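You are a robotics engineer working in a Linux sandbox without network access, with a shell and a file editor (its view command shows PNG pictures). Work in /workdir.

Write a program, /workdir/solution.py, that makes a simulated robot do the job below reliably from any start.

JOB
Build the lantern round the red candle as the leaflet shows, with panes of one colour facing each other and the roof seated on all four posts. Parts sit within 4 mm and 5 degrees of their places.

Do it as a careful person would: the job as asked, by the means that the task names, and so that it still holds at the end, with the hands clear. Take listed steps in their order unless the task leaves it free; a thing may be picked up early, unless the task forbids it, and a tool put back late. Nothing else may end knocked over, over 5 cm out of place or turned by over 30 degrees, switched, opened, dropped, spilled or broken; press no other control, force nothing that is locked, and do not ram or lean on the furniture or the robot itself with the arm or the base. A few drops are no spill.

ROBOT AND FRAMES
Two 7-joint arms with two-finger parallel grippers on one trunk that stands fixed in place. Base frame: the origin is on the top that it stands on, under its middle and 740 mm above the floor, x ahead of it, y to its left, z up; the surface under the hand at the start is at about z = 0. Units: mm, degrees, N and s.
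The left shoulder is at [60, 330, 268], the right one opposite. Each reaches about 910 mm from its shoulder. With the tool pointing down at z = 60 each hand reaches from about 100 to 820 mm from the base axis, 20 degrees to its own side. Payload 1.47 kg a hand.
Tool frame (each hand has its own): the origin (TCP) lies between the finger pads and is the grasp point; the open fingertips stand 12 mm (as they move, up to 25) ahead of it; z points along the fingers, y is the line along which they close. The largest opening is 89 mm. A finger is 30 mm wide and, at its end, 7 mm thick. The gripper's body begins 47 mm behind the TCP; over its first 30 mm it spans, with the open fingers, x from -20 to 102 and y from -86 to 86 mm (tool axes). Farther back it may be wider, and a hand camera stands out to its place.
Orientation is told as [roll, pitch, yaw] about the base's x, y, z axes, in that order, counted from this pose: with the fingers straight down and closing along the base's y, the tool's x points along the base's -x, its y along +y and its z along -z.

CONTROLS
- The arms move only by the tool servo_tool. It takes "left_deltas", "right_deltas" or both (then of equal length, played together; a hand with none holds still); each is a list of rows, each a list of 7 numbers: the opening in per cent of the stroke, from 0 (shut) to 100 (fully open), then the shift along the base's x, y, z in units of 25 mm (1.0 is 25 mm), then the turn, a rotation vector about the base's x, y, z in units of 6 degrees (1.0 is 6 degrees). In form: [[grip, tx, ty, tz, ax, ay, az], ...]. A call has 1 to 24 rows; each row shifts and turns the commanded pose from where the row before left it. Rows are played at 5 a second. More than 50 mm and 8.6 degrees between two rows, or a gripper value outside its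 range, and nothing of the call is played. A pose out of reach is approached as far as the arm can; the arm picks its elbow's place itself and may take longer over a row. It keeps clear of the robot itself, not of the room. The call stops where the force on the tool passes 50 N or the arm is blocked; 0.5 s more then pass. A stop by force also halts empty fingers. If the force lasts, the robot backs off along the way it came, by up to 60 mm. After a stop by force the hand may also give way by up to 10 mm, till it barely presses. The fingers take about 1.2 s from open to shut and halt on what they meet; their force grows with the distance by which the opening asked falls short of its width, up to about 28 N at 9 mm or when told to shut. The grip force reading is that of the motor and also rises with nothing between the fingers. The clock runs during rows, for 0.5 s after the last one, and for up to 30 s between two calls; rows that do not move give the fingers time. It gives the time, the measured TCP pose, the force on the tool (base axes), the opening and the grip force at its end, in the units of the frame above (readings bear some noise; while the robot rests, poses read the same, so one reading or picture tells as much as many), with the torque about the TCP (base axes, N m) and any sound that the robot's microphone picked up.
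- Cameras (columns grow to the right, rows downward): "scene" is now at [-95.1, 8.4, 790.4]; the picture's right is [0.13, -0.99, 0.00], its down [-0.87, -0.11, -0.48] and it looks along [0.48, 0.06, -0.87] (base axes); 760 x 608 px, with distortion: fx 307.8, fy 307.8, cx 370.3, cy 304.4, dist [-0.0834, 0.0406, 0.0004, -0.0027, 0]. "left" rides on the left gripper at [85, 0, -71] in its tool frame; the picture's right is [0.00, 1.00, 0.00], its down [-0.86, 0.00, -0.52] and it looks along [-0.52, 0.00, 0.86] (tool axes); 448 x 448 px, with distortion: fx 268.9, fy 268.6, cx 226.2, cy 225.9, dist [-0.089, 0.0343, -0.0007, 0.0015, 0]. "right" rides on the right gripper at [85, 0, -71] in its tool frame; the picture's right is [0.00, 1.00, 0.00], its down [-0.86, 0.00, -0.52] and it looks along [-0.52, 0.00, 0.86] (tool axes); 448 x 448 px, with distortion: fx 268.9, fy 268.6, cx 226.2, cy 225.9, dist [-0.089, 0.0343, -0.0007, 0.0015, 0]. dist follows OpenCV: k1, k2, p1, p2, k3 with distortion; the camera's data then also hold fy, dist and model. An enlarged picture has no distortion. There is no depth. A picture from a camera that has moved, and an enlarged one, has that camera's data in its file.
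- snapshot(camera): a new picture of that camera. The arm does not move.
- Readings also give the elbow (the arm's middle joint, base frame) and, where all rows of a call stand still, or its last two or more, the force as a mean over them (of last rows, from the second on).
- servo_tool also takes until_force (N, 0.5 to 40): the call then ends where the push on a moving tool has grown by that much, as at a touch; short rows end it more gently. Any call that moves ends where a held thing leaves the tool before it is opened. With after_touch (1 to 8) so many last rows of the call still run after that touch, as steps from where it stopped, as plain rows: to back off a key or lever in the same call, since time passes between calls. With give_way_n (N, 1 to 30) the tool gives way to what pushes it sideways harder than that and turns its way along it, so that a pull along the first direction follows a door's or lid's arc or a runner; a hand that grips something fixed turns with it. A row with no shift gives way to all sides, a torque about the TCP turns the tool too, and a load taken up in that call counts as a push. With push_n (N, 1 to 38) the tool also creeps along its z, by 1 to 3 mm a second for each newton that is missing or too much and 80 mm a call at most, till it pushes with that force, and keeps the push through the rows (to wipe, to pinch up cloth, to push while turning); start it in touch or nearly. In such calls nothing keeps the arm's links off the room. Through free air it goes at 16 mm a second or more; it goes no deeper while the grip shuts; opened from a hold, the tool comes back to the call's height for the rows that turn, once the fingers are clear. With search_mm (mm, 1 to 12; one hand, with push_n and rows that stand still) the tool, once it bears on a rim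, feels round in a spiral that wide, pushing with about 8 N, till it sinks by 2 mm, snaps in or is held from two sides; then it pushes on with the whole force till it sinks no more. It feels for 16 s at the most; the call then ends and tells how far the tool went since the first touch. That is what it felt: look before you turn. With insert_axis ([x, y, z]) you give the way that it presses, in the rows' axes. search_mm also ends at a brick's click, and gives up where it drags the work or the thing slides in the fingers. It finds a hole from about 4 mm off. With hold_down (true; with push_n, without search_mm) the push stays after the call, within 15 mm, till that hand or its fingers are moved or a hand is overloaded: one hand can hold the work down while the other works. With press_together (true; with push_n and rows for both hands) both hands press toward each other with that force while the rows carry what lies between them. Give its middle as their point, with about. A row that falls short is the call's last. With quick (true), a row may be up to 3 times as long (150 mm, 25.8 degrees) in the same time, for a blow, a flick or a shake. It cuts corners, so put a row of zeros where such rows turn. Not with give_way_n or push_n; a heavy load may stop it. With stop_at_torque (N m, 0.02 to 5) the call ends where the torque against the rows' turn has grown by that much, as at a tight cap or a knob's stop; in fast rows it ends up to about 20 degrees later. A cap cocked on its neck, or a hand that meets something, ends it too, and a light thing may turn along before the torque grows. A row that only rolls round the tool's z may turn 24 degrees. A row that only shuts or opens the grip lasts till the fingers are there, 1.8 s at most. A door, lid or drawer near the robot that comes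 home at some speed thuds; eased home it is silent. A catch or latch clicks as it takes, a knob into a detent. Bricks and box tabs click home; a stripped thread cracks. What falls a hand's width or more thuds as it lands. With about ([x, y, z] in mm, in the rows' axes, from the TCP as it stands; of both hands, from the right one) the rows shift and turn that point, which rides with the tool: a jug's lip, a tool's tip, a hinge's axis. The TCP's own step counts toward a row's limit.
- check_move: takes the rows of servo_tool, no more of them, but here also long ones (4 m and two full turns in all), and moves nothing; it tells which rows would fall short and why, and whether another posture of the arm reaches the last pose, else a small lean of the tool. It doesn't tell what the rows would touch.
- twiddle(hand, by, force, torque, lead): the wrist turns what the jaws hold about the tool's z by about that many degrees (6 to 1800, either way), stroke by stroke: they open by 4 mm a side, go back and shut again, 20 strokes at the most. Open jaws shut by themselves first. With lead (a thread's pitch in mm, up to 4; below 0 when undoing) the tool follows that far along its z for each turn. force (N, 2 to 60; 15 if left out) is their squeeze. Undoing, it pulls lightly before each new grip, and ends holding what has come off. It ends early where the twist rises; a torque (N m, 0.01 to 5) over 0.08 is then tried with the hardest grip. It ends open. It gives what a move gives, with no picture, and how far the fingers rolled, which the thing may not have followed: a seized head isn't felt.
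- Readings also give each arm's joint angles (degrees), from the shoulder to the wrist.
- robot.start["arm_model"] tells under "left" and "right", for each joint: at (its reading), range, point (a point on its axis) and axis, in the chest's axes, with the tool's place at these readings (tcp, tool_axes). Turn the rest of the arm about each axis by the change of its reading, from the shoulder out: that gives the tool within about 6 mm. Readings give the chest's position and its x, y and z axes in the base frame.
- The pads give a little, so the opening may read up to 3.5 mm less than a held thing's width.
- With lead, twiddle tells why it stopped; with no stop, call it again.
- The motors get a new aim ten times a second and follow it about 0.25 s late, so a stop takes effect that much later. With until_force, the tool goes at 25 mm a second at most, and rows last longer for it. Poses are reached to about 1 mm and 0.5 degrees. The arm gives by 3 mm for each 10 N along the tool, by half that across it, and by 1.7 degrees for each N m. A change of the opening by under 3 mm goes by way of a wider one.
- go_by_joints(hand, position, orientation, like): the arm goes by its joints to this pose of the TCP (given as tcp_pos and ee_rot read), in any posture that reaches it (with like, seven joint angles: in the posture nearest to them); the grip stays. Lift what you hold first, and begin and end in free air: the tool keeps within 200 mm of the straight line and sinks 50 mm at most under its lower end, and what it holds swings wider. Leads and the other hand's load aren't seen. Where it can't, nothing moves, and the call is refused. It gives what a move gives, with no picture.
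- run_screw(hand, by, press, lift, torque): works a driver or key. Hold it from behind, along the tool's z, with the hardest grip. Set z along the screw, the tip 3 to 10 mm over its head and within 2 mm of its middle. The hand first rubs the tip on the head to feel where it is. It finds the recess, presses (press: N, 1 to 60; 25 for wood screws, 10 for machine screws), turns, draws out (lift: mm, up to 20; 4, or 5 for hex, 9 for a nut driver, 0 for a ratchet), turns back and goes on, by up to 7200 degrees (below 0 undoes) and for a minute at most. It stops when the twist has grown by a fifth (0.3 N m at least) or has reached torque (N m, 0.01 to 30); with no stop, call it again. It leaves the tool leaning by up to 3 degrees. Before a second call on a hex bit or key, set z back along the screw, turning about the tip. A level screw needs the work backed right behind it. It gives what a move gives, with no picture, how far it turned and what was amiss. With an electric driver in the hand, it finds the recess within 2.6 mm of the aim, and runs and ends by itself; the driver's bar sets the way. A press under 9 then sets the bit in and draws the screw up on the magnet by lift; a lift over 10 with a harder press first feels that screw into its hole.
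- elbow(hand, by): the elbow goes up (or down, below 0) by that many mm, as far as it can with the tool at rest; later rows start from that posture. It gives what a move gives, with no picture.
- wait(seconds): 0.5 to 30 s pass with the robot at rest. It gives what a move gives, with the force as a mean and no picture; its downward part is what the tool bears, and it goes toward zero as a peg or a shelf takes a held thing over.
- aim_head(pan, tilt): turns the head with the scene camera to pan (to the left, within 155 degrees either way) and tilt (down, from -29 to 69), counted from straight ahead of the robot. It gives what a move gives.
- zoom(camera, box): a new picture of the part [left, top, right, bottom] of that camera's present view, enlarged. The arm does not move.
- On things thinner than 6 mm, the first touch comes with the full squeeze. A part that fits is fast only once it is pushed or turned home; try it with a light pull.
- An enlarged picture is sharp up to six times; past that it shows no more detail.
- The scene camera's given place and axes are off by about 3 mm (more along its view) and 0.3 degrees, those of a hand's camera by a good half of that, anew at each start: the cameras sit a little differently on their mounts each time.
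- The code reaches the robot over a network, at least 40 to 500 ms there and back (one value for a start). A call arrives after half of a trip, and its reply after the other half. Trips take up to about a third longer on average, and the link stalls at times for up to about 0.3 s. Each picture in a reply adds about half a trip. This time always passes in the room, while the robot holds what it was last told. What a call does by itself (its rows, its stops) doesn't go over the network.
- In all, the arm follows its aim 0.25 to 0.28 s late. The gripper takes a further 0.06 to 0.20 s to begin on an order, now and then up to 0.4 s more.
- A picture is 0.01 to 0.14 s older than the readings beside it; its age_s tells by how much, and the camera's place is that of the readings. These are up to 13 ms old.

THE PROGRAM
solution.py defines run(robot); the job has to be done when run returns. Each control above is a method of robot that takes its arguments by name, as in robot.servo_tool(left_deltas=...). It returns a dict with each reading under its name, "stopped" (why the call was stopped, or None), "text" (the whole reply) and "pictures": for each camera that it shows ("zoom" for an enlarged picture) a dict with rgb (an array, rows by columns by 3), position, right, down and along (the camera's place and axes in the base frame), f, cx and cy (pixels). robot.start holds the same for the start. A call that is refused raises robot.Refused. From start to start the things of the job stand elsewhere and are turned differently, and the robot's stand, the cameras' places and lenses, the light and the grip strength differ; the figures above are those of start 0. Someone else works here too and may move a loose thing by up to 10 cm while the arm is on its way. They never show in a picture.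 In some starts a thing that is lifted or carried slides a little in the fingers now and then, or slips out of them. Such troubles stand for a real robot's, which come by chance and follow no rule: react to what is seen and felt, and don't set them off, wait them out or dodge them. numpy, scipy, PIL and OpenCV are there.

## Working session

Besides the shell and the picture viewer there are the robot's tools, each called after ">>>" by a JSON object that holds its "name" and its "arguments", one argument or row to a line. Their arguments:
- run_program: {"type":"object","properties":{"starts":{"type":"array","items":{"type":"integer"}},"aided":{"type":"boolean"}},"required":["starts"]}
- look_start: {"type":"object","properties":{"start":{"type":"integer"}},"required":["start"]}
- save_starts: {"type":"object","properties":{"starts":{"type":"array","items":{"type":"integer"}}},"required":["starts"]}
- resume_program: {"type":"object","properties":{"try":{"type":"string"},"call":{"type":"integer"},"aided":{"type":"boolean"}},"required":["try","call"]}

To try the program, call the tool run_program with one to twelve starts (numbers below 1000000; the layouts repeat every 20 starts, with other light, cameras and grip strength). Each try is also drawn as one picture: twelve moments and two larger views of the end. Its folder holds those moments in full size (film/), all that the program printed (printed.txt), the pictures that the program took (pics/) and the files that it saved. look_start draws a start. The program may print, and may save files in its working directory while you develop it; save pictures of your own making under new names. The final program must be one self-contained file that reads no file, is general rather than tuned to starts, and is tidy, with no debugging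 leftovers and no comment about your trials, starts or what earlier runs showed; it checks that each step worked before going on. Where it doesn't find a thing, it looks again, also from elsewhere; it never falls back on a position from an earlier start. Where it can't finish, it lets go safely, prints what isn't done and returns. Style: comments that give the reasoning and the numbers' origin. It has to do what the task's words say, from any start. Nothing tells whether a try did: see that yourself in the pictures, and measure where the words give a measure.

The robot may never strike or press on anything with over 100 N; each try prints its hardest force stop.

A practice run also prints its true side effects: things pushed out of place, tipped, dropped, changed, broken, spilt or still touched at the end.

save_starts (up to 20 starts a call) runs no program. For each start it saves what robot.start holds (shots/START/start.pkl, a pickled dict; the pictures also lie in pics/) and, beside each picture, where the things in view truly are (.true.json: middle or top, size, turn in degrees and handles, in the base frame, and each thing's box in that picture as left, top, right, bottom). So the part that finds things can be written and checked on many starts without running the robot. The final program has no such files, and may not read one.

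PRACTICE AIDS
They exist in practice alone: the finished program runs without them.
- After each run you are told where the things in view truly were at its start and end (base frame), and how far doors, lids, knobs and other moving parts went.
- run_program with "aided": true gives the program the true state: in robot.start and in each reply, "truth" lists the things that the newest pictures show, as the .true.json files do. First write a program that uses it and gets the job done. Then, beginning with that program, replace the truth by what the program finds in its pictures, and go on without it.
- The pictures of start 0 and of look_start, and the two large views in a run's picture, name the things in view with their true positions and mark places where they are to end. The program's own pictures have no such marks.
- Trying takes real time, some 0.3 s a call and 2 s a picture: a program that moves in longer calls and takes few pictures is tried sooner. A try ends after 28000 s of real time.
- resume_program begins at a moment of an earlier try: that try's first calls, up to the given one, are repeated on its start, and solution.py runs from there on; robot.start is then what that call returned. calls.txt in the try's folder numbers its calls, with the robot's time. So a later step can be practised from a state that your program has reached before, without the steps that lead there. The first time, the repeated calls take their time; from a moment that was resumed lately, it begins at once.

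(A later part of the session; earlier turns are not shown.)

```bash
cd /workdir && cat src/30_vision.py src/35_stray.py
```

```text
# ----------------------------------------------------------------------------------------------
# Seeing: colour finds a part roughly, its edges give the pose.
# ----------------------------------------------------------------------------------------------

class Lens:
    """A camera's geometry. `mount` corrects its stated pose; `blockers` are boxes known to stand
    in its way."""

    def __init__(self, picture, mount=np.eye(4), blockers=()):
        self.stated = pose(picture["position"])
        axes = np.array([picture["right"], picture["down"], picture["along"]], float).T
        self.stated[:3, :3] = Rotation.from_matrix(axes).as_matrix()
        self.frame = self.stated @ mount
        self.focal = np.array([picture["f"], picture.get("fy", picture["f"])], float)
        self.centre = np.array([picture["cx"], picture["cy"]], float)
        self.dist = np.array(picture.get("dist", np.zeros(5)), float)
        self.size = np.array(np.shape(picture["rgb"])[1::-1])
        self.blockers = [box for box in blockers if box.distance(at(self.frame)) > 0]

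    def project(self, points):
        q = apply(inv(self.frame), points)
        flat = np.clip(q[..., :2] / np.maximum(q[..., 2:], 1.0), -3, 3)
        if self.dist.any():
            (x, y), (k1, k2, p1, p2, k3) = np.moveaxis(flat, -1, 0), self.dist
            r2 = x * x + y * y
            radial = 1 + r2 * (k1 + r2 * (k2 + r2 * k3))
            flat = np.stack([x * radial + 2 * p1 * x * y + p2 * (r2 + 2 * x * x),
                             y * radial + 2 * p2 * x * y + p1 * (r2 + 2 * y * y)], -1)
        return flat * self.focal + self.centre

    def point_at(self, pixel, z):
        """Where the line of sight through a pixel reaches the height z; None if it doesn't."""
        flat = ((np.asarray(pixel, float) - self.centre) / self.focal).reshape(1, 1, 2)
        ray = self.frame[:3, :3] @ [*cv2.undistortPoints(flat, np.eye(3), self.dist).ravel(), 1]
        if ray[2] > -0.2 or z > self.frame[2, 3]:
            return None
        return at(self.frame) + ray * (z - self.frame[2, 3]) / ray[2]

    def shows(self, points, blockers=(), border=3):
        pixels = self.project(points)
        seen = ((pixels > border) & (pixels < self.size - 1 - border)).all(1)
        for box in [*self.blockers, *blockers]:
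            seen &= ~box.hides(at(self.frame), points)
        return seen

    def box_round(self, points):
        """A zoom box that holds the points, with the picture's proportions. Beyond six times a
        zoom shows no more."""
        pixels = self.project(points).clip(0, self.size)
        share = np.clip(((np.ptp(pixels, axis=0) + 8) / self.size).max(), 1 / 6, 1)
        size = self.size * share
        corner = ((pixels.min(0) + pixels.max(0) - size) / 2).clip(0, self.size - size)
        return [int(n) for n in (*corner, *(corner + size))]


class View(Lens):
    """A picture. `white` is the table's colour in its camera."""

    def __init__(self, picture, mount=np.eye(4), blockers=(), white=None):
        super().__init__(picture, mount, blockers)
        self.rgb = cv2.GaussianBlur(np.asarray(picture["rgb"], np.float32), (0, 0), 0.7)
        self.white = self.table_colour() if white is None else white
        self.masks = {}

    def sample(self, image, pixels):
        pixels = pixels.astype(np.float32)
        return cv2.remap(image, pixels[..., 0], pixels[..., 1], cv2.INTER_LINEAR,
                         borderMode=cv2.BORDER_REPLICATE)

    def table_colour(self):
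        """The light grey table is most of what lies in front of the robot."""
        grid = np.mgrid[0:600:12, -500:500:12, 0:1].reshape(3, -1).T
        grid = grid[self.shows(grid)]
        colours = self.sample(self.rgb, self.project(grid)[None])[0] if len(grid) > 200 \
            else self.rgb[::4, ::4].reshape(-1, 3)
        grey = colours[np.ptp(colours, axis=1) < 0.25 * colours.max(1)]
        return np.median(grey[grey.sum(1) >= np.median(grey.sum(1))], 0)

    def tint(self, rgb):
        """Hue, saturation and brightness against the table. They come from the logarithms of
        red to green and green to blue, which shade and exposure leave alone."""
        r, g, b = np.moveaxis((rgb + 2) / self.white, -1, 0)
        warm, yellow = np.log(r / g), np.log(g / b)
        return np.degrees(np.arctan2(yellow, warm)), np.hypot(warm, yellow), (r + g + b) / 3

    def tint_at(self, points):
        return np.median(self.tint(self.sample(self.rgb, self.project(points)[None])[0]), 1)

    def mask(self, paint):
        """Where a paint shows. Measured hue and saturation: candle 0 and 0.6 to 1, roof 39 and
        0.7, wood 55 and 0.4, amber pane 44 and 0.3; the foot is 0.4 times as bright as the table."""
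        if not self.masks:
            hue, strength, light = self.tint(self.rgb)
            self.masks = {
                "red": (abs(hue) < 18) & (strength > 0.4),
                "copper": (abs(hue - 37) < 11) & (strength > 0.5),
                "wood": (abs(hue - 59) < 13) & (strength > 0.22),
                "amber": (abs(hue - 47) < 17) & (strength > 0.15) & (strength < 0.5),
                "dark": (light < 0.6) & ((strength < 0.15) | (abs(wrap(hue + 125)) < 60)),
            }
        return self.masks[paint].astype(np.float32)


def outline(view, solids, origin, size):
    """Convex solids drawn into a window of the picture."""
    image = np.zeros(size[::-1], np.uint8)
    for corners in solids:
        pixels = np.round((view.project(corners) - origin) * 8).astype(np.int32)
        cv2.fillConvexPoly(image, cv2.convexHull(pixels), 1, shift=3)
    return image


def overlap(view, mask, shape, T, slack):
    """Slides the part's outline over a mask by up to `slack` mm. Gives the best score (the share
    of paint inside less that in a band around it, 1 at best) and the pose there."""
    middle = shape.corners(T).mean(0)
    scale = view.focal[0] / max(apply(inv(view.frame), middle)[2], 50)
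    band, play = max(2, round(9 * scale)), round(slack * scale)
    pixels = view.project(shape.corners(T))
    origin = np.floor(pixels.min(0)).astype(int) - band - 1
    size = np.ceil(pixels.max(0)).astype(int) + band + 2 - origin
    if size.max() > view.size.max():
        return 0.0, T
    inside = outline(view, [apply(T, s) for s in shape.solids], origin, size)
    load = outline(view, [box.moved(T).corners() for box in shape.load], origin, size)
    ring = cv2.dilate(inside, np.ones((2 * band + 1,) * 2, np.uint8)) * (1 - inside) * (1 - load)
    inside = inside * (1 - 0.7 * load)
    template = np.float32(inside / max(inside.sum(), 1) - ring / max(ring.sum(), 1))
    window = cv2.warpAffine(mask, np.float32(np.c_[np.eye(2), play - origin]),
                            tuple(int(n) for n in size + 2 * play))
    _, score, _, best = cv2.minMaxLoc(cv2.matchTemplate(window, template, cv2.TM_CCORR))
    moved = view.point_at(view.project(middle) + best - play, middle[2])
    return (0.0, T) if moved is None else (score, shifted(T, moved - middle))


def seeds(view, mask, z, extent):
    """Places to start from: the middle of each patch of paint, and a grid over those that are
    so large that the part may have run together with something else."""
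    _, labels, stats, centres = cv2.connectedComponentsWithStats(
        cv2.morphologyEx(mask.astype(np.uint8), cv2.MORPH_CLOSE, np.ones((3, 3), np.uint8)))
    grid = np.mgrid[-200:750:60, -700:701:60, 0:1].reshape(3, -1).T + Z * z
    grid = grid[view.shows(grid)]
    under = labels[tuple(view.project(grid).round().astype(int).T[::-1])]
    for label in range(1, len(stats)):
        area, seed = stats[label, cv2.CC_STAT_AREA], view.point_at(centres[label], z)
        far = norm(seed - at(view.frame)) if seed is not None else 1000
        share = area * (far / view.focal[0]) ** 2 / extent[:2].prod()
        if share > 2.5:
            yield from grid[under == label][::1 + (under == label).sum() // 60]
        if 0.1 < share < 12 and seed is not None and -250 < seed[0] < 800 and abs(seed[1]) < 750:
            yield seed


def spot(view, shape, rest, paint=None, least=0.35):
    """Rough poses where the paint has the outline of the part, the likeliest first. `rest` is
    its pose when it lies at the origin with no turn."""
    mask = view.mask(paint or shape.paint)
    corners = shape.corners(rest)
    middle, extent = corners.mean(0), np.ptp(corners, axis=0)
    period = shape.period if tilt_of(rest) < 1 else 180
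    found = []
    for seed in seeds(view, mask, middle[2], extent):
        score, T = max((overlap(view, mask, shape, pose(seed, yaw) @ shifted(rest, -middle), 70)
                        for yaw in np.arange(0, period, 10)), key=lambda r: r[0])
        if score < 0.6 * least:
            continue
        for change in (6, 3, 1.5):
            pivot = pose(shape.corners(T).mean(0))
            score, T = max((overlap(view, mask, shape, pivot @ pose(yaw=a) @ inv(pivot) @ T, 12)
                            for a in (0, -change, change)), key=lambda r: r[0])
        if score > least:
            found.append((score, T))
    found.sort(key=lambda r: -r[0])
    return [T for i, (_, T) in enumerate(found) if all(apart(T, U) > 15 for _, U in found[:i])]


class Edges:
    """The edges that a part at a pose should show in a view, and the picture across each."""

    STEP = 0.5           # pixels between samples across an edge
    FAINT = 0.02         # contrast per pixel that counts half; the grain is a fifth of it

    def __init__(self, shape, T, view, blockers, spread):
        point, tangent, a, b = np.split(shape.samples[:, :12], 4, axis=1)
        bevel, smooth = shape.samples[:, 12:13], shape.samples[:, 13] > 0
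        sight = unit(apply(inv(T), at(view.frame)) - point)
        faces = np.c_[(sight * a).sum(1), (sight * b).sum(1)]
        rim = faces.min(1) <= 0
        out = unit(np.cross(tangent, sight))
        out *= np.where((out * (a + b)).sum(1) < 0, -1, 1)[:, None]
        # A rounded edge shows its outline a little inside the sharp one.
        point = point + bevel * (np.where(rim[:, None], out, unit(a + b)) - a - b)
        keep = (faces.max(1) > 0) & (rim | ~smooth) & view.shows(apply(T, point), blockers)
        if len(shape.boxes) > 1:
            for box in shape.placed(T, -4.5):
                keep &= ~box.hides(at(view.frame), apply(T, point))
        self.count = keep.sum()
        if not self.count:
            return
        point, tangent, out, rim, smooth = (n[keep] for n in (point, tangent, out, rim, smooth))
        # How surely each should show: less so between two faces of one colour, on a curved
        # face's shiny flank, in the shade along the table, and behind what stands on the part.
        place = apply(T, point)
        self.due = np.where(rim & ~smooth & (place[:, 2] > 5), 1.0, shape.inner)
        for box in shape.load:
            self.due[box.moved(T).hides(at(view.frame), place)] = 0.1
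        self.pixel = view.project(apply(T, point))
        along = unit(view.project(apply(T, point + 0.1 * tangent)) - self.pixel)
        outward = view.project(apply(T, point + out)) - self.pixel
        self.normal = np.c_[-along[:, 1], along[:, 0]]
        self.normal *= np.where((outward * self.normal).sum(1) < 0, -1, 1)[:, None]
        self.scale = norm(outward)
        # How far each edge moves across itself for a step in each of the six pose numbers.
        self.slope = np.stack([((view.project(apply(T @ step(d), point)) - self.pixel)
                                * self.normal).sum(1) * 20 for d in np.eye(6) / 20], 1)
        reach = int(np.clip(2.5 * norm(self.slope * spread).max() + 5, 0, 110))
        self.offsets = np.arange(-reach, reach + 0.1, self.STEP)
        line = self.pixel[:, None] + self.normal[:, None] * self.offsets[None, :, None]
        colour = np.mean([view.sample(view.rgb, line + along[:, None] * d) for d in (-1, 0, 1)], 0)
        change = norm(ndimage.gaussian_filter1d(colour, 1.2, axis=1, order=1)) / self.STEP / 1.73
        before, after = np.roll(change, 1, 1), np.roll(change, -1, 1)
        self.where = self.offsets + self.STEP * np.clip(
            (after - before) / (2 * (2 * change - before - after) + 1e-9), -0.5, 0.5)
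        contrast = change / (colour.mean(2) + 20)
        self.weight = contrast ** 2 / (contrast ** 2 + self.FAINT ** 2)
        self.weight *= (change > before) & (change >= after)
        # The weak echo that sharpening leaves beside a strong edge is no edge.
        self.weight *= change > 0.3 * ndimage.maximum_filter1d(change, 17, axis=1)
        self.weight *= ((line > 0) & (line < view.size - 1)).all(2)
        self.plain = self.weight.copy()
        if shape.paint:
            painted = view.sample(view.mask(shape.paint), line)
            inner = np.maximum(np.roll(painted, 4, 1), np.roll(painted, 7, 1))
            outer = np.roll(painted, -6, 1)
            # Shade or a pane in front may dull the paint, so it is no more than a preference.
            self.weight *= (0.4 + 0.6 * inner) * np.where(rim[:, None], 1 - 0.3 * outer,
                                                          0.5 + 0.25 * outer)

    def scores(self, steps, width):
        """How well the edges agree with the picture for many small changes of the pose."""
        cells = 2 * round(width / self.STEP / 2) + 1
        field = ndimage.maximum_filter1d(self.weight, cells, axis=1, mode="constant")
        field = ndimage.uniform_filter1d(field, cells, axis=1, mode="constant")
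        index = np.round((steps @ self.slope.T - self.offsets[0]) / self.STEP).astype(int)
        return field[np.arange(self.count), index.clip(0, len(self.offsets) - 1)].sum(1)

    def nearest(self, width):
        """For each point: how far off its edge in the picture is, how much it counts, and how
        clear it is whatever its colour."""
        best = (self.weight * np.exp(-0.5 * (self.offsets / width) ** 2)).argmax(1)
        rows = np.arange(self.count)
        return self.where[rows, best], self.weight[rows, best], self.plain[rows, best]


# support: the share of the expected edge points that were found; cov: of the six pose numbers.
Fit = namedtuple("Fit", "pose support count cov")


def fit(shape, guess, views, spread, blockers=()):
    """The pose near `guess` at which the part's edges lie on those in the pictures. `spread` says
    how far each of the six pose numbers (in the part's own axes) may be off; 0 holds it fixed."""
    spread = np.maximum(np.array(spread, float), 1e-4)

    def measure(T, reach):
        return [e for e in (Edges(shape, T, v, blockers, reach) for v in views) if e.count]

    # Parallel edges make many false matches, so the whole range is sampled first, and then ever
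    # closer round the best samples.
    edges = measure(guess, spread)
    if not edges:
        return Fit(guess, 0.0, 0, np.diag(spread ** 2))
    random = np.random.default_rng(0)
    best = np.zeros((1, 6))
    for share in (1, 0.4, 0.2, 0.1, 0.05):
        steps = best[random.integers(len(best), size=2000)]
        steps = np.r_[best, steps + random.normal(size=steps.shape) * spread * share]
        score = sum(e.scores(steps, max(1.5, 0.3 * share * np.median(norm(e.slope * spread))))
                    for e in edges) - ((steps / spread) ** 2).sum(1) / 4
        best = steps[np.argsort(-score)[:30]]
    T = guess @ step(best[0])
    for width in (3, 2, 1.2, 1.2):
        edges = measure(T, 0 * spread)
        if not edges:
            return Fit(guess, 0.0, 0, np.diag(spread ** 2))
        off, clear, plain = np.concatenate([e.nearest(width) for e in edges], 1)
        slope = np.vstack([e.slope for e in edges])
        slack = 0.7 + 0.12 * np.concatenate([e.scale for e in edges])
        change, drift = np.zeros(6), unstep(inv(guess) @ T)
        for _ in range(5):
            rest = (off - slope @ change) / slack
            # Neighbouring points share their errors, so each counts for less than it might.
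            weight = 2 * clear / slack ** 2 / (1 + (rest * 1.8 / width) ** 2) ** 2
            cov = inv(slope.T @ (slope * weight[:, None]) + np.diag(spread ** -2))
            change = cov @ (slope.T @ (weight * off) - drift / spread ** 2)
        T = T @ step(change)
    due = np.concatenate([e.due for e in edges])
    return Fit(T, np.average((abs(rest) < 1) & (plain > 0.25), weights=due), len(rest), cov)


def groove_turn(post, views, blockers=()):
    """The post's pose, turned so that its grooves face +x and +y; None if the notches in its top
    aren't plain to see."""
    marks = np.zeros(4)
    for side in range(4):
        found = [Edges(GROOVE, post @ pose(yaw=90 * side), v, blockers, np.zeros(6)) for v in views]
        clear = [clear * (abs(off) < 1 + 0.4 * e.scale)
                 for e in found if e.count for off, clear, _ in [e.nearest(1 + 0.4 * e.scale.mean())]]
        marks[side] = np.concatenate(clear).mean() if clear else 0
    pairs = marks + np.roll(marks, -1)
    second, first = np.argsort(pairs)[-2:]
    return post @ pose(yaw=90 * first) if pairs[first] - pairs[second] > 0.2 else None


def calibrate(sightings, foot):
    """The correction to a hand camera's stated pose that lets all its sightings (view, fit) of
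    the foot agree on one foot flat on the table. Gives it, the foot and the worst misfit."""
    # Readings of the hand's place are good to 0.15 mm; the mount is off by 2 mm and 0.2 degrees.
    jitter = np.diag(np.square([0.15, 0.15, 0.2, 0.04, 0.04, 0.04]))
    mount_spread = np.array([2, 2, 2, 0.25, 0.25, 0.25])
    whiten = [inv(np.linalg.cholesky(found.cov + jitter)) for _, found in sightings]

    def misfits(p):
        place = pose([p[0], p[1], 0], p[2])
        return np.array([w @ unstep(inv(view.stated @ step(p[3:]) @ inv(view.frame) @ found.pose)
                                    @ place) for (view, found), w in zip(sightings, whiten)])

    p = least_squares(lambda p: np.r_[misfits(p).ravel(), p[3:] / mount_spread],
                      np.r_[at(foot)[:2], yaw_of(foot), np.zeros(6)], loss="soft_l1", f_scale=2).x
    return step(p[3:]), pose([p[0], p[1], 0], p[2]), abs(misfits(p)).max()



# ----------------------------------------------------------------------------------------------
# A part that has fallen may lie in any pose. A wire frame of it is tried in a great many against
# the edges that nothing else accounts for.
# ----------------------------------------------------------------------------------------------

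def wire(rim, *heights):
    """The corners of a prism, and its edges as pairs of them."""
    n, corners = len(rim), np.array([[*p, z] for z in heights for p in rim], float)
    edges = [(i, i + 1 if (i + 1) % n else i + 1 - n) for i in range(len(corners))]
    return corners, edges + [(i - n, i) for i in range(n, len(corners))]


WIRES = {CANDLE: wire(circle(26)[::6], -CANDLE_HEIGHT, 0),
         POST: wire(rectangle(9, 9), -POST_LENGTH, 0),
         PANE: wire(rectangle(PANE_WIDTH / 2, 0)[1:3], -PANE_HEIGHT, 0),
         ROOF: wire(rectangle(66, 66), -ROOF_HEIGHT, -52)}


class Clues:
    """The edges in a view, sorted by direction and by whether known things account for them."""

    BINS = 8

    def __init__(self, view, shape, things):
        self.view, (self.corners, edges) = view, WIRES[shape]
        self.edges = sorted({tuple(sorted(edge)) for edge in edges})
        self.scale = view.focal[0] / view.frame[2, 3]          # pixels a millimetre, at the table
        self.paint = view.mask(shape.paint) if shape.paint else None
        self.field = None
        # In the logarithm of the colour, an edge is as strong in shade as in light.
        slopes = np.array([cv2.Sobel(np.log(view.rgb + 20), cv2.CV_32F, *d) for d in ((1, 0), (0, 1))])
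        strongest = np.hypot(*slopes).argmax(2)[None, ..., None]
        across, down = np.take_along_axis(slopes, strongest, 3)[..., 0]
        rows, columns = np.nonzero(cv2.Canny(np.int16(1000 * across), np.int16(1000 * down), 50, 110))
        pixels, bins = np.c_[columns, rows], self.bin(np.stack([-down, across], -1)[rows, columns])
        known, ahead = (view.project(np.vstack([apply(T, s.samples[:, :3] + d * s.samples[:, 3:6])
                                                for s, T in things])) for d in (0, 1))
        fresh = self.distances(known, self.bin(ahead - known))[bins, rows, columns] > 3.5
        self.fresh, self.any = self.distances(pixels[fresh], bins[fresh]), self.distances(pixels, bins)

    def bin(self, direction):
        angle = np.arctan2(direction[:, 1], direction[:, 0])
        return np.round(angle * self.BINS / np.pi).astype(int) % self.BINS

    def cell(self, pixels):
        return tuple(np.int32(pixels + 0.5).clip(0, self.view.size - 1).T[::-1])

    def distances(self, pixels, bins):
        """For each direction, how far (mm) each pixel is from one of these that has about that."""
        marks = np.ones((self.BINS, *self.view.size[::-1]), np.uint8)
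        for spill in (-1, 0, 1):
            marks[((bins + spill) % self.BINS, *self.cell(pixels))] = 0
        return np.array([cv2.distanceTransform(m, cv2.DIST_L2, 3) for m in marks]) / self.scale

    def focus(self, width):
        """Sets how near (mm) an edge has to be. Where edges are dense, one counts for less."""
        field = np.maximum(1 / (1 + (self.fresh / width) ** 2), 0.4 / (1 + (self.any / width) ** 2))
        self.field = field - 0.7 * np.array([cv2.blur(f, (61, 61)) for f in field])
        self.field[:, [0, -1]] = self.field[:, :, [0, -1]] = 0

    def scores(self, corners):
        """How well each of many wire frames lies on edges, and on its paint."""
        pixels = np.float32(self.view.project(corners)).transpose(1, 0, 2).copy()
        found = []
        for i, j in self.edges:
            side, count = pixels[j] - pixels[i], int(norm(self.corners[j] - self.corners[i]) / 25) + 1
            bins = self.bin(side)
            found += [self.field[(bins, *self.cell(pixels[i] + side * (k + 0.5) / count))]
                      for k in range(count)]
        bare = 0 if self.paint is None else np.mean(
            [1 - self.paint[self.cell(p)] for p in 0.7 * pixels + 0.3 * pixels.mean(0)], 0)
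        return np.mean(found, 0) - 0.3 * bare


def ground(things, middle):
    """A function that tells the height of the table and the blocks, holes and all, under points."""
    grid = np.mgrid[-350:351:2, -350:351:2, 0:1].reshape(3, -1).T + middle * [1, 1, 0]
    heights = np.zeros(len(grid))
    for shape, T in things:
        if shape in RACKS.values():
            heights[shape.placed(T)[0].distance(grid + 15 * Z) < -3] = RACK_TOP
            for box in shape.load:
                heights[box.moved(T).distance(grid + 60 * Z) < 1] = RACK_FLOOR
    heights = heights.reshape(351, 351)
    return lambda points: heights[tuple(np.moveaxis(
        np.int32((points[..., :2] - middle[:2]) / 2 + 175.5).clip(0, 350), -1, 0))]


def likely_poses(shape, views, things, middle, radius):
    """(score, pose) for where the part may lie within a radius of `middle`, the best first."""
    random = np.random.default_rng(abs(int(views[0].rgb.sum())))
    clues, floor = [Clues(view, shape, things) for view in views], ground(things, middle)
    centre = WIRES[shape][0].mean(0)
    frame = WIRES[shape][0] - centre
    body = np.vstack([frame * [1, 1, share] for share in (1, 0.6, 0.2)])

    def sunk(turns, places):
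        points = body @ turns.as_matrix().transpose(0, 2, 1) + places[:, None]
        return (floor(points) - points[..., 2]).max(1)

    def score(turns, places):
        corners = frame @ turns.as_matrix().transpose(0, 2, 1) + places[:, None]
        return np.mean([c.scores(corners) for c in clues], 0) \
            - 0.01 * np.maximum(sunk(turns, places) - 1, 0)

    def mixed(*values):
        return np.choose(random.integers(len(values), size=20000), values)

    def batch():
        # It stands, lies or leans, mostly on a whole edge, and on the ground as a rule.
        yaw, lean, roll, lift = random.uniform(0, 1, (4, 20000)) * [[360], [90], [360], [POST_TOP]]
        turns = Rotation.from_euler("ZXZ", np.c_[yaw, mixed(0, 90, lean, lean),
                                                 mixed(0, 0, 90, roll)], degrees=True)
        places = middle + random.normal(0, radius / 2.2, (20000, 3))
        places[:, 2] += sunk(turns, places) + mixed(0, 0, 0, FOOT_TOP, lift)
        return np.c_[turns.as_quat(), places, score(turns, places)]

    # The best go on by random steps, as long as these better them. A row is turn, place, score.
    rows = None
    for width, keep, rounds in ((7, 3000, 30), (4.5, 800, 70), (3, 200, 150), (1.8, 60, 200)):
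        for c in clues:
            c.focus(width)
        if rows is None:
            rows = np.vstack([batch() for _ in range(80 // len(frame))])
        rows = rows[np.argsort(-rows[:, 7])[:keep]]
        rows[:, 7] = -np.inf
        for k in range(rounds):
            change = random.normal(size=(keep, 6)) * (random.random((keep, 6)) < 0.5)
            change *= width * random.choice([0.3, 0.6, 1.2], (keep, 1)) * (k > 0)
            turns = Rotation.from_rotvec(change[:, 3:], degrees=True) * Rotation.from_quat(rows[:, :4])
            places = rows[:, 4:7] + change[:, :3]
            tried = np.c_[turns.as_quat(), places, score(turns, places)]
            rows = np.where(tried[:, 7:] > rows[:, 7:], tried, rows)
    rows = rows[np.argsort(-rows[:, 7])]
    return [(row[7], step(np.r_[row[4:7], Rotation.from_quat(row[:4]).as_rotvec(degrees=True)])
             @ pose(-centre))
            for k, row in enumerate(rows) if norm(rows[:k, 4:7] - row[4:7]).min(initial=9) > 4]


def pane_colour(T, views, blockers):
    """An amber pane tints all that is behind it; a frosted one leaves some of it grey."""
    face = apply(T, np.mgrid[-32:33:16, 0:1, -105:-14:15].reshape(3, -1).T)
    tints = [view.tint_at(point[None])[1] for view in views for point in face[view.shows(face, blockers)]
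             if abs(unit(at(view.frame) - point) @ T[:3, 1]) > 0.15]
    return "amber" if tints and np.percentile(tints, 35) > 0.16 else "frosted"


def pick_out(shape, views, things, middle, radius, fitting, guesses=()):
    """The best fit of a part that is none of the known things and whose pose is `fitting`."""
    blockers = [box for other, T in things if other is not PANE for box in other.placed(T, -0.5)]
    spread = (2, 2, 2, 2, 2, {POST: 8, CANDLE: 0}.get(shape, 2))
    tries = likely_poses(shape, views, things, middle, radius)[:8]
    tries += [(tries[0][0], T) for T in guesses]
    if shape is ROOF:                      # its plate looks the same from below
        tries += [(score, T @ pose(-117 * Z) @ turn(X, 180)) for score, T in tries[:3]]
    fits = [(score, fit(shape, T, views, spread, blockers)) for score, T in tries]
    fits = [(score + found.support, found) for score, found in fits
            if found.count > 40 * len(views) and fitting(found.pose)
            and all(norm(middle_of(shape, found.pose) - middle_of(shape, T)) > 10
                    for other, T in things if other is shape)]
    return max(fits, key=lambda r: r[0], default=(0, Fit(None, 0.0, 0, None)))[1]
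```

```bash
cd /workdir && cat src/40_arm.py
```

```text
# ----------------------------------------------------------------------------------------------
# The arms. A hand's pose is the TCP with the axes that ee_rot tells: for a hand that points down,
# z is up, the fingers close along y and the camera stands out toward -x.
# ----------------------------------------------------------------------------------------------

class Trouble(Exception):
    """A step went wrong; a new look may mend it."""


class Slipped(Trouble):
    """The part has left the fingers."""

    def __init__(self, shape, place):
        super().__init__(f"the {NAMES[shape]} has slipped out of the fingers")
        self.shape, self.place = shape, place


STROKE = 89.0
SHOULDER_HEIGHT = 268.0
WRIST = 247.0                            # from the TCP back to the last bend, by the arm's model
FREE, LOADED, SLOW = 40.0, 24.0, 6.0     # mm a row: empty hand, with a part, close to things

# Where the hand is to be, and its yaw counted on through full turns, which the wrist cares about.
Stop = namedtuple("Stop", "pose yaw")


def tip_length(opening):
    """How far the fingertips stand ahead of the TCP: they come forward as they shut."""
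    return 25 - 13 * (opening / STROKE) ** 2


def finger_boxes(opening):
    """The two fingers first, then their thicker roots and the links that carry them."""
    gap, tip = opening / 2, tip_length(opening)
    return [Box.between([-x, side * (gap + near), low], [x, side * (gap + far), high])
            for x, near, far, low, high in ((15.5, 0, 8.5, -tip, 38 - tip),
                                            (16.5, 3, 15, 14 - tip, 42 - tip),
                                            (20, 5, 32, 34 - tip, 50), (20, 5, 44, 47, 80))
            for side in (-1, 1)]


# The gripper's housing and the wrist, the camera on its stalk, the trunk's pedestal and bar, and
# the room that the arms keep free for the head's mast.
HAND_BODY = [Box.between([-40, -56, 50], [40, 56, 170]), Box.between([-52, -52, 170], [52, 52, 330])]
HAND_CAMERA = Box.between([-103, -18, 47], [-40, 18, 130])
TRUNK = [Box.between([-45, -45, 0], [45, 45, 100]), Box.between([-120, -24, 88], [78, 24, 120])]
MAST = Box.between([-35, -35, 100], [35, 35, 500])


def hand_boxes(opening):
    return [*finger_boxes(opening), *HAND_BODY, HAND_CAMERA]


def hull(hand, opening):
    return apply(hand, np.vstack([box.corners() for box in hand_boxes(opening)]))


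def rows_between(start, goal, opening, stride, degrees=8.0, ease=False):
    """servo_tool rows along the straight line between two stops."""
    shift = at(goal.pose) - at(start.pose)
    spin = goal.yaw - start.yaw
    lean = [Rotation.from_matrix((pose(yaw=-s.yaw) @ s.pose)[:3, :3]) for s in (start, goal)]
    tilt = (lean[0].inv() * lean[1]).as_rotvec()
    angle = abs(spin) + np.degrees(norm(tilt))
    count = int(np.ceil(max(norm(shift) / stride, angle / degrees, 1e-3)))
    # Half rows at both ends spare a held part the jerk.
    shares = np.r_[0.5, np.ones(count), 0.5] if ease and count > 1 else np.ones(count)
    marks = np.r_[0, np.cumsum(shares)] / shares.sum()
    turns = [Rotation.from_euler("z", start.yaw + spin * m, degrees=True) * lean[0]
             * Rotation.from_rotvec(tilt * m) for m in marks]
    # Any turn at all scatters the hand's angles anew, so none is asked where none is needed.
    return [[100 * opening / STROKE, *(shift * share / 25),
             *((b * a.inv()).as_rotvec(degrees=True) / 6 * (angle > 0.02))]
            for share, a, b in zip(np.diff(marks), turns, turns[1:])]


class Arm:
    def __init__(self, robot, side):
        self.robot, self.side = robot, side
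        self.sign = 1 if side == "left" else -1
        self.shoulder = np.array([60.0, 330.0 * self.sign, 0.0])      # seen from above
        self.partner = None
        self.opening = STROKE
        self.yaw = 0.0
        self.read(robot.start)
        self.yaw += 360 * round((self.easy_yaw(self.pose) + self.sign * self.joints[6] - self.yaw)
                                / 360)
        self.aim = at(self.pose)           # where the commanded pose is believed to be
        self.shape = self.hold = None      # what the fingers hold, and its pose in the hand
        self.held_width = 0.0              # the opening that reads on it
        self.free_width = STROKE           # and one that lets it go
        picture = robot.start["pictures"][side]
        self.lens, self.white = Lens(picture), View(picture).white
        self.camera = inv(self.pose) @ self.lens.stated
        self.mount = np.eye(4)
        self.calibrated = False

    def read(self, reply):
        self.pose = pose(reply[self.side + "_tcp_pos"])
        self.pose[:3, :3] = Rotation.from_euler("xyz", reply[self.side + "_ee_rot"],
                                                degrees=True).as_matrix()
        self.yaw += wrap(yaw_of(self.pose) - self.yaw)
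        self.width = reply[self.side + "_gripper_width"]
        self.joints = reply[self.side + "_joint angles"]
        self.elbow = np.array(reply[self.side + "_elbow"], float)
        self.force = np.array(reply.get(self.side + "_mean force",
                                        reply[self.side + "_contact_force"]), float)

    def hand(self):
        return [box.moved(self.pose) for box in finger_boxes(self.width + 0.6) + HAND_BODY]

    def limbs(self):
        """Boxes round the column, the shoulder's housing, the upper arm and the forearm."""
        base = pose(self.shoulder, -self.sign * self.joints[0])
        return [Box.between([-65, -65, 0], [65, 65, 200]).moved(base),
                Box.between([-65, -110, 200], [65, 110, 335]).moved(base),
                Box.along(self.shoulder + SHOULDER_HEIGHT * Z, self.elbow, 70),
                Box.along(self.elbow, apply(self.pose, WRIST * Z), 60)]

    def bearing(self, T):
        """The direction and the distance of a pose from the shoulder."""
        x, y, _ = at(T) - self.shoulder
        return np.degrees(np.arctan2(y, x)), np.hypot(x, y)

    def easy_yaw(self, T):
        """The yaw that leaves the last joint in the middle of its range at this place."""
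        return self.bearing(T @ pose(WRIST * Z))[0] + 180 * self.sign

    def stop(self, T, near=None):
        """A stop at the pose, wound up as nearly as can be to the yaw `near` (or the present)."""
        near = self.yaw if near is None else near
        return Stop(T, near + wrap(yaw_of(T) - near))

    def stretch(self, T):
        """From the shoulder to the end of the forearm, which is 76 mm short of the hand's axis.
        By the arm's model the elbow allows 135 to 645 mm."""
        wrist = T @ pose(WRIST * Z)
        return np.hypot(self.bearing(wrist)[1] - 76, wrist[2, 3] - SHOULDER_HEIGHT)

    def windings(self, T):
        """The stops at a pose that the joints may allow; the elbow's swing helps the last one."""
        if tilt_of(T) > 57 or not 130 < self.stretch(T) < 650:
            return []
        easy = self.easy_yaw(T)
        stops = [self.stop(T, easy + full) for full in (-360, 0, 360)]
        return [stop for stop in stops if abs(stop.yaw - easy) < 195]

    def strain(self, stop, coming=None):
        """How awkward a stop is for the wrist and the elbow, coming from a yaw."""
        stretch = self.stretch(stop.pose)
        return (3 * max(0, abs(stop.yaw - self.easy_yaw(stop.pose)) - 130) + 2 * tilt_of(stop.pose)
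                + max(0, stretch - 450) + 3 * max(0, 185 - stretch)
                + (0 if coming is None else 0.15 * abs(stop.yaw - coming)))

    def here(self):
        return Stop(shifted(self.pose, self.aim - at(self.pose)), self.yaw)

    def part(self):
        return self.pose @ self.hold

    def lowest(self):
        """The height of the lowest point of the held part, or else of the fingers."""
        points = self.shape.corners(self.part()) if self.shape else self.hand()[0].corners()
        return points[:, 2].min()

    def tip(self):
        """The middle of the held part's lower end."""
        return apply(self.part(), -LENGTH[self.shape] * Z)

    # -- moving

    def lift_elbow(self):
        """Near its shoulder the arm leans back, to whichever side it was last turned: toward a
        wall, maybe. Lifting the elbow brings it back in line with the hand."""
        side = unit(np.cross(Z, apply(self.pose, WRIST * Z) - self.shoulder))
        if abs((self.elbow - self.shoulder) @ side) > 50:
            with suppress(self.robot.Refused):
                self.read(self.robot.elbow(hand=self.side, by=150))

    def play(self, rows, wary=False, **options):
        """Plays rows; warily, a few at a time with an eye on the elbow. Gives why they were
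        stopped, or None."""
        count = 5 if wary else 24
        for first in range(0, len(rows), count):
            some = np.array(rows[first:first + count], float)
            reply = self.robot.servo_tool(**{self.side + "_deltas": some.tolist()}, **options)
            self.yaw += 6 * some[:, 6].sum() * (not reply["stopped"])
            self.read(reply)
            # Each move ends about 0.5 mm off by chance and up to 2 mm off by the way it came; a
            # reading is trusted in part, so that the chance share isn't chased.
            self.aim += 25 * some[:, 1:4].sum(0)
            miss = at(self.pose) - self.aim
            self.aim += miss if reply["stopped"] or norm(miss) > 4 else 0.6 * miss
            if self.shape and (self.width < 0.5 * self.held_width
                               or "left the tool" in (reply["stopped"] or "")):
                shape, self.shape = self.shape, None
                raise Slipped(shape, at(self.pose))
            if reply["stopped"]:
                return reply["stopped"]
            if wary:
                self.lift_elbow()
        return None

    def move(self, *goals, stride=None, wary=False, again=False):
        """Through poses or stops, where nothing should be in the way."""
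        rows, last = [], self.here()
        for goal in goals:
            goal = goal if isinstance(goal, Stop) else self.stop(goal, last.yaw)
            rows += rows_between(last, goal, self.opening,
                                 stride or (LOADED if self.shape else FREE), ease=bool(self.shape))
            last = goal
        stopped = self.play(rows, wary)
        if stopped and "left the tool" in stopped and not again:
            # Late word of a slip that the opening has already told.
            return self.move(*goals, stride=stride, wary=wary, again=True)
        if not stopped and norm(at(self.pose) - at(last.pose)) > 8:
            stopped = self.play(rows_between(self.here(), last, self.opening, LOADED, 4))
        if stopped or norm(at(self.pose) - at(last.pose)) > 8:
            raise Trouble(f"the {self.side} arm fell short ({stopped})")

    def shift_to(self, position, stride=None):
        self.move(shifted(self.pose, position - at(self.pose)), stride=stride)

    def draw_back(self, distance, stride=10):
        self.shift_to(self.aim + distance * self.pose[:3, 2], stride)

    def feel_to(self, position, force=3.0, stride=1.2):
        """A straight move that ends at a touch. True if it did. The arm gives 0.3 mm a newton and
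        stops 0.25 s late, so rows of 1.2 mm add some 5 N to the force asked for."""
        goal = Stop(shifted(self.pose, position - at(self.pose)), self.yaw)
        return bool(self.play(rows_between(self.here(), goal, self.opening, stride),
                              until_force=force))

    def grip(self, opening):
        if opening > 0:
            self.shape = None
        self.opening = opening
        self.play([[100 * opening / STROKE, 0, 0, 0, 0, 0, 0]] * 3)

    def reaches(self, stops):
        """Whether the arm can go through the stops, clear of itself and within its joints."""
        for stride, degrees in ((250, 90), (2000, 170)):
            rows = [row for a, b in zip([self.here()] + stops, stops)
                    for row in rows_between(a, b, STROKE, stride, degrees)]
            if len(rows) <= 24:
                break
        try:
            reply = self.robot.check_move(**{self.side + "_deltas": np.array(rows).tolist()})
        except self.robot.Refused:
            return False
        return "fall short" not in reply["text"]

    def crossing(self, start, goal, height, bulge):
        """Stops from `start` up to the height, across, and down to `goal`. The way across swings
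        round the shoulder; `bulge` draws it toward that radius."""
        (a0, r0), (a1, r1) = self.bearing(start.pose), self.bearing(goal.pose)
        z0, z1 = (max(height, s.pose[2, 3]) for s in (start, goal))
        stops = [Stop(at_height(start.pose, z0), start.yaw)] if z0 > start.pose[2, 3] + 1 else []
        legs = max(int(abs(a1 - a0) // 35) + 1, 3 if bulge else 1)
        lean = [unstep(pose(yaw=-s.yaw) @ s.pose)[3:] for s in (start, goal)]
        for m in np.arange(1, legs) / legs:
            radius, yaw = bulge or r0 + (r1 - r0) * m, start.yaw + (goal.yaw - start.yaw) * m
            place = apply(pose(self.shoulder, a0 + (a1 - a0) * m), [radius, 0, z0 + (z1 - z0) * m])
            stops.append(Stop(pose(place, yaw) @ turn(lean[0] + (lean[1] - lean[0]) * m, 1), yaw))
        if z1 > goal.pose[2, 3] + 1:
            stops.append(Stop(at_height(goal.pose, z1), goal.yaw))
        return [self.eased(stop) for stop in stops] + [goal]

    def eased(self, stop):
        """The stop, with the hand leaning toward the shoulder if the arm is at full stretch."""
        lean = np.degrees(np.clip(self.stretch(stop.pose) - 615, 0, 45) / WRIST)
        axis = unit(np.cross(Z, self.shoulder - at(stop.pose)))
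        return Stop(pose(at(stop.pose)) @ turn(axis, lean) @ shifted(stop.pose, -at(stop.pose)),
                    stop.yaw)

    def route(self, *legs):
        """The stops of a way through legs (stop, height to cross at) that the arm can go, or
        None."""
        for bulge in (None, 215, 340, 150):
            stops = [self.here()]
            for goal, height in legs:
                far = apart(stops[-1].pose, goal.pose) > 120
                stops += self.crossing(stops[-1], goal, height, bulge if far else None)
            if self.reaches(stops[1:]):
                return stops[1:]
        return None

    # -- looking

    def look(self, points=None):
        """A picture from the hand's camera, enlarged to the points."""
        self.lens.frame = self.pose @ self.camera @ self.mount
        if points is None:
            picture = self.robot.snapshot(camera=self.side)["pictures"][self.side]
        else:
            box = self.lens.box_round(points)
            picture = self.robot.zoom(camera=self.side, box=box)["pictures"]["zoom"]
        return View(picture, self.mount, [MAST, *self.robot_boxes()], self.white)

    def robot_boxes(self):
        return TRUNK + [box for arm in (self, self.partner) for box in arm.hand() + arm.limbs()]
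```

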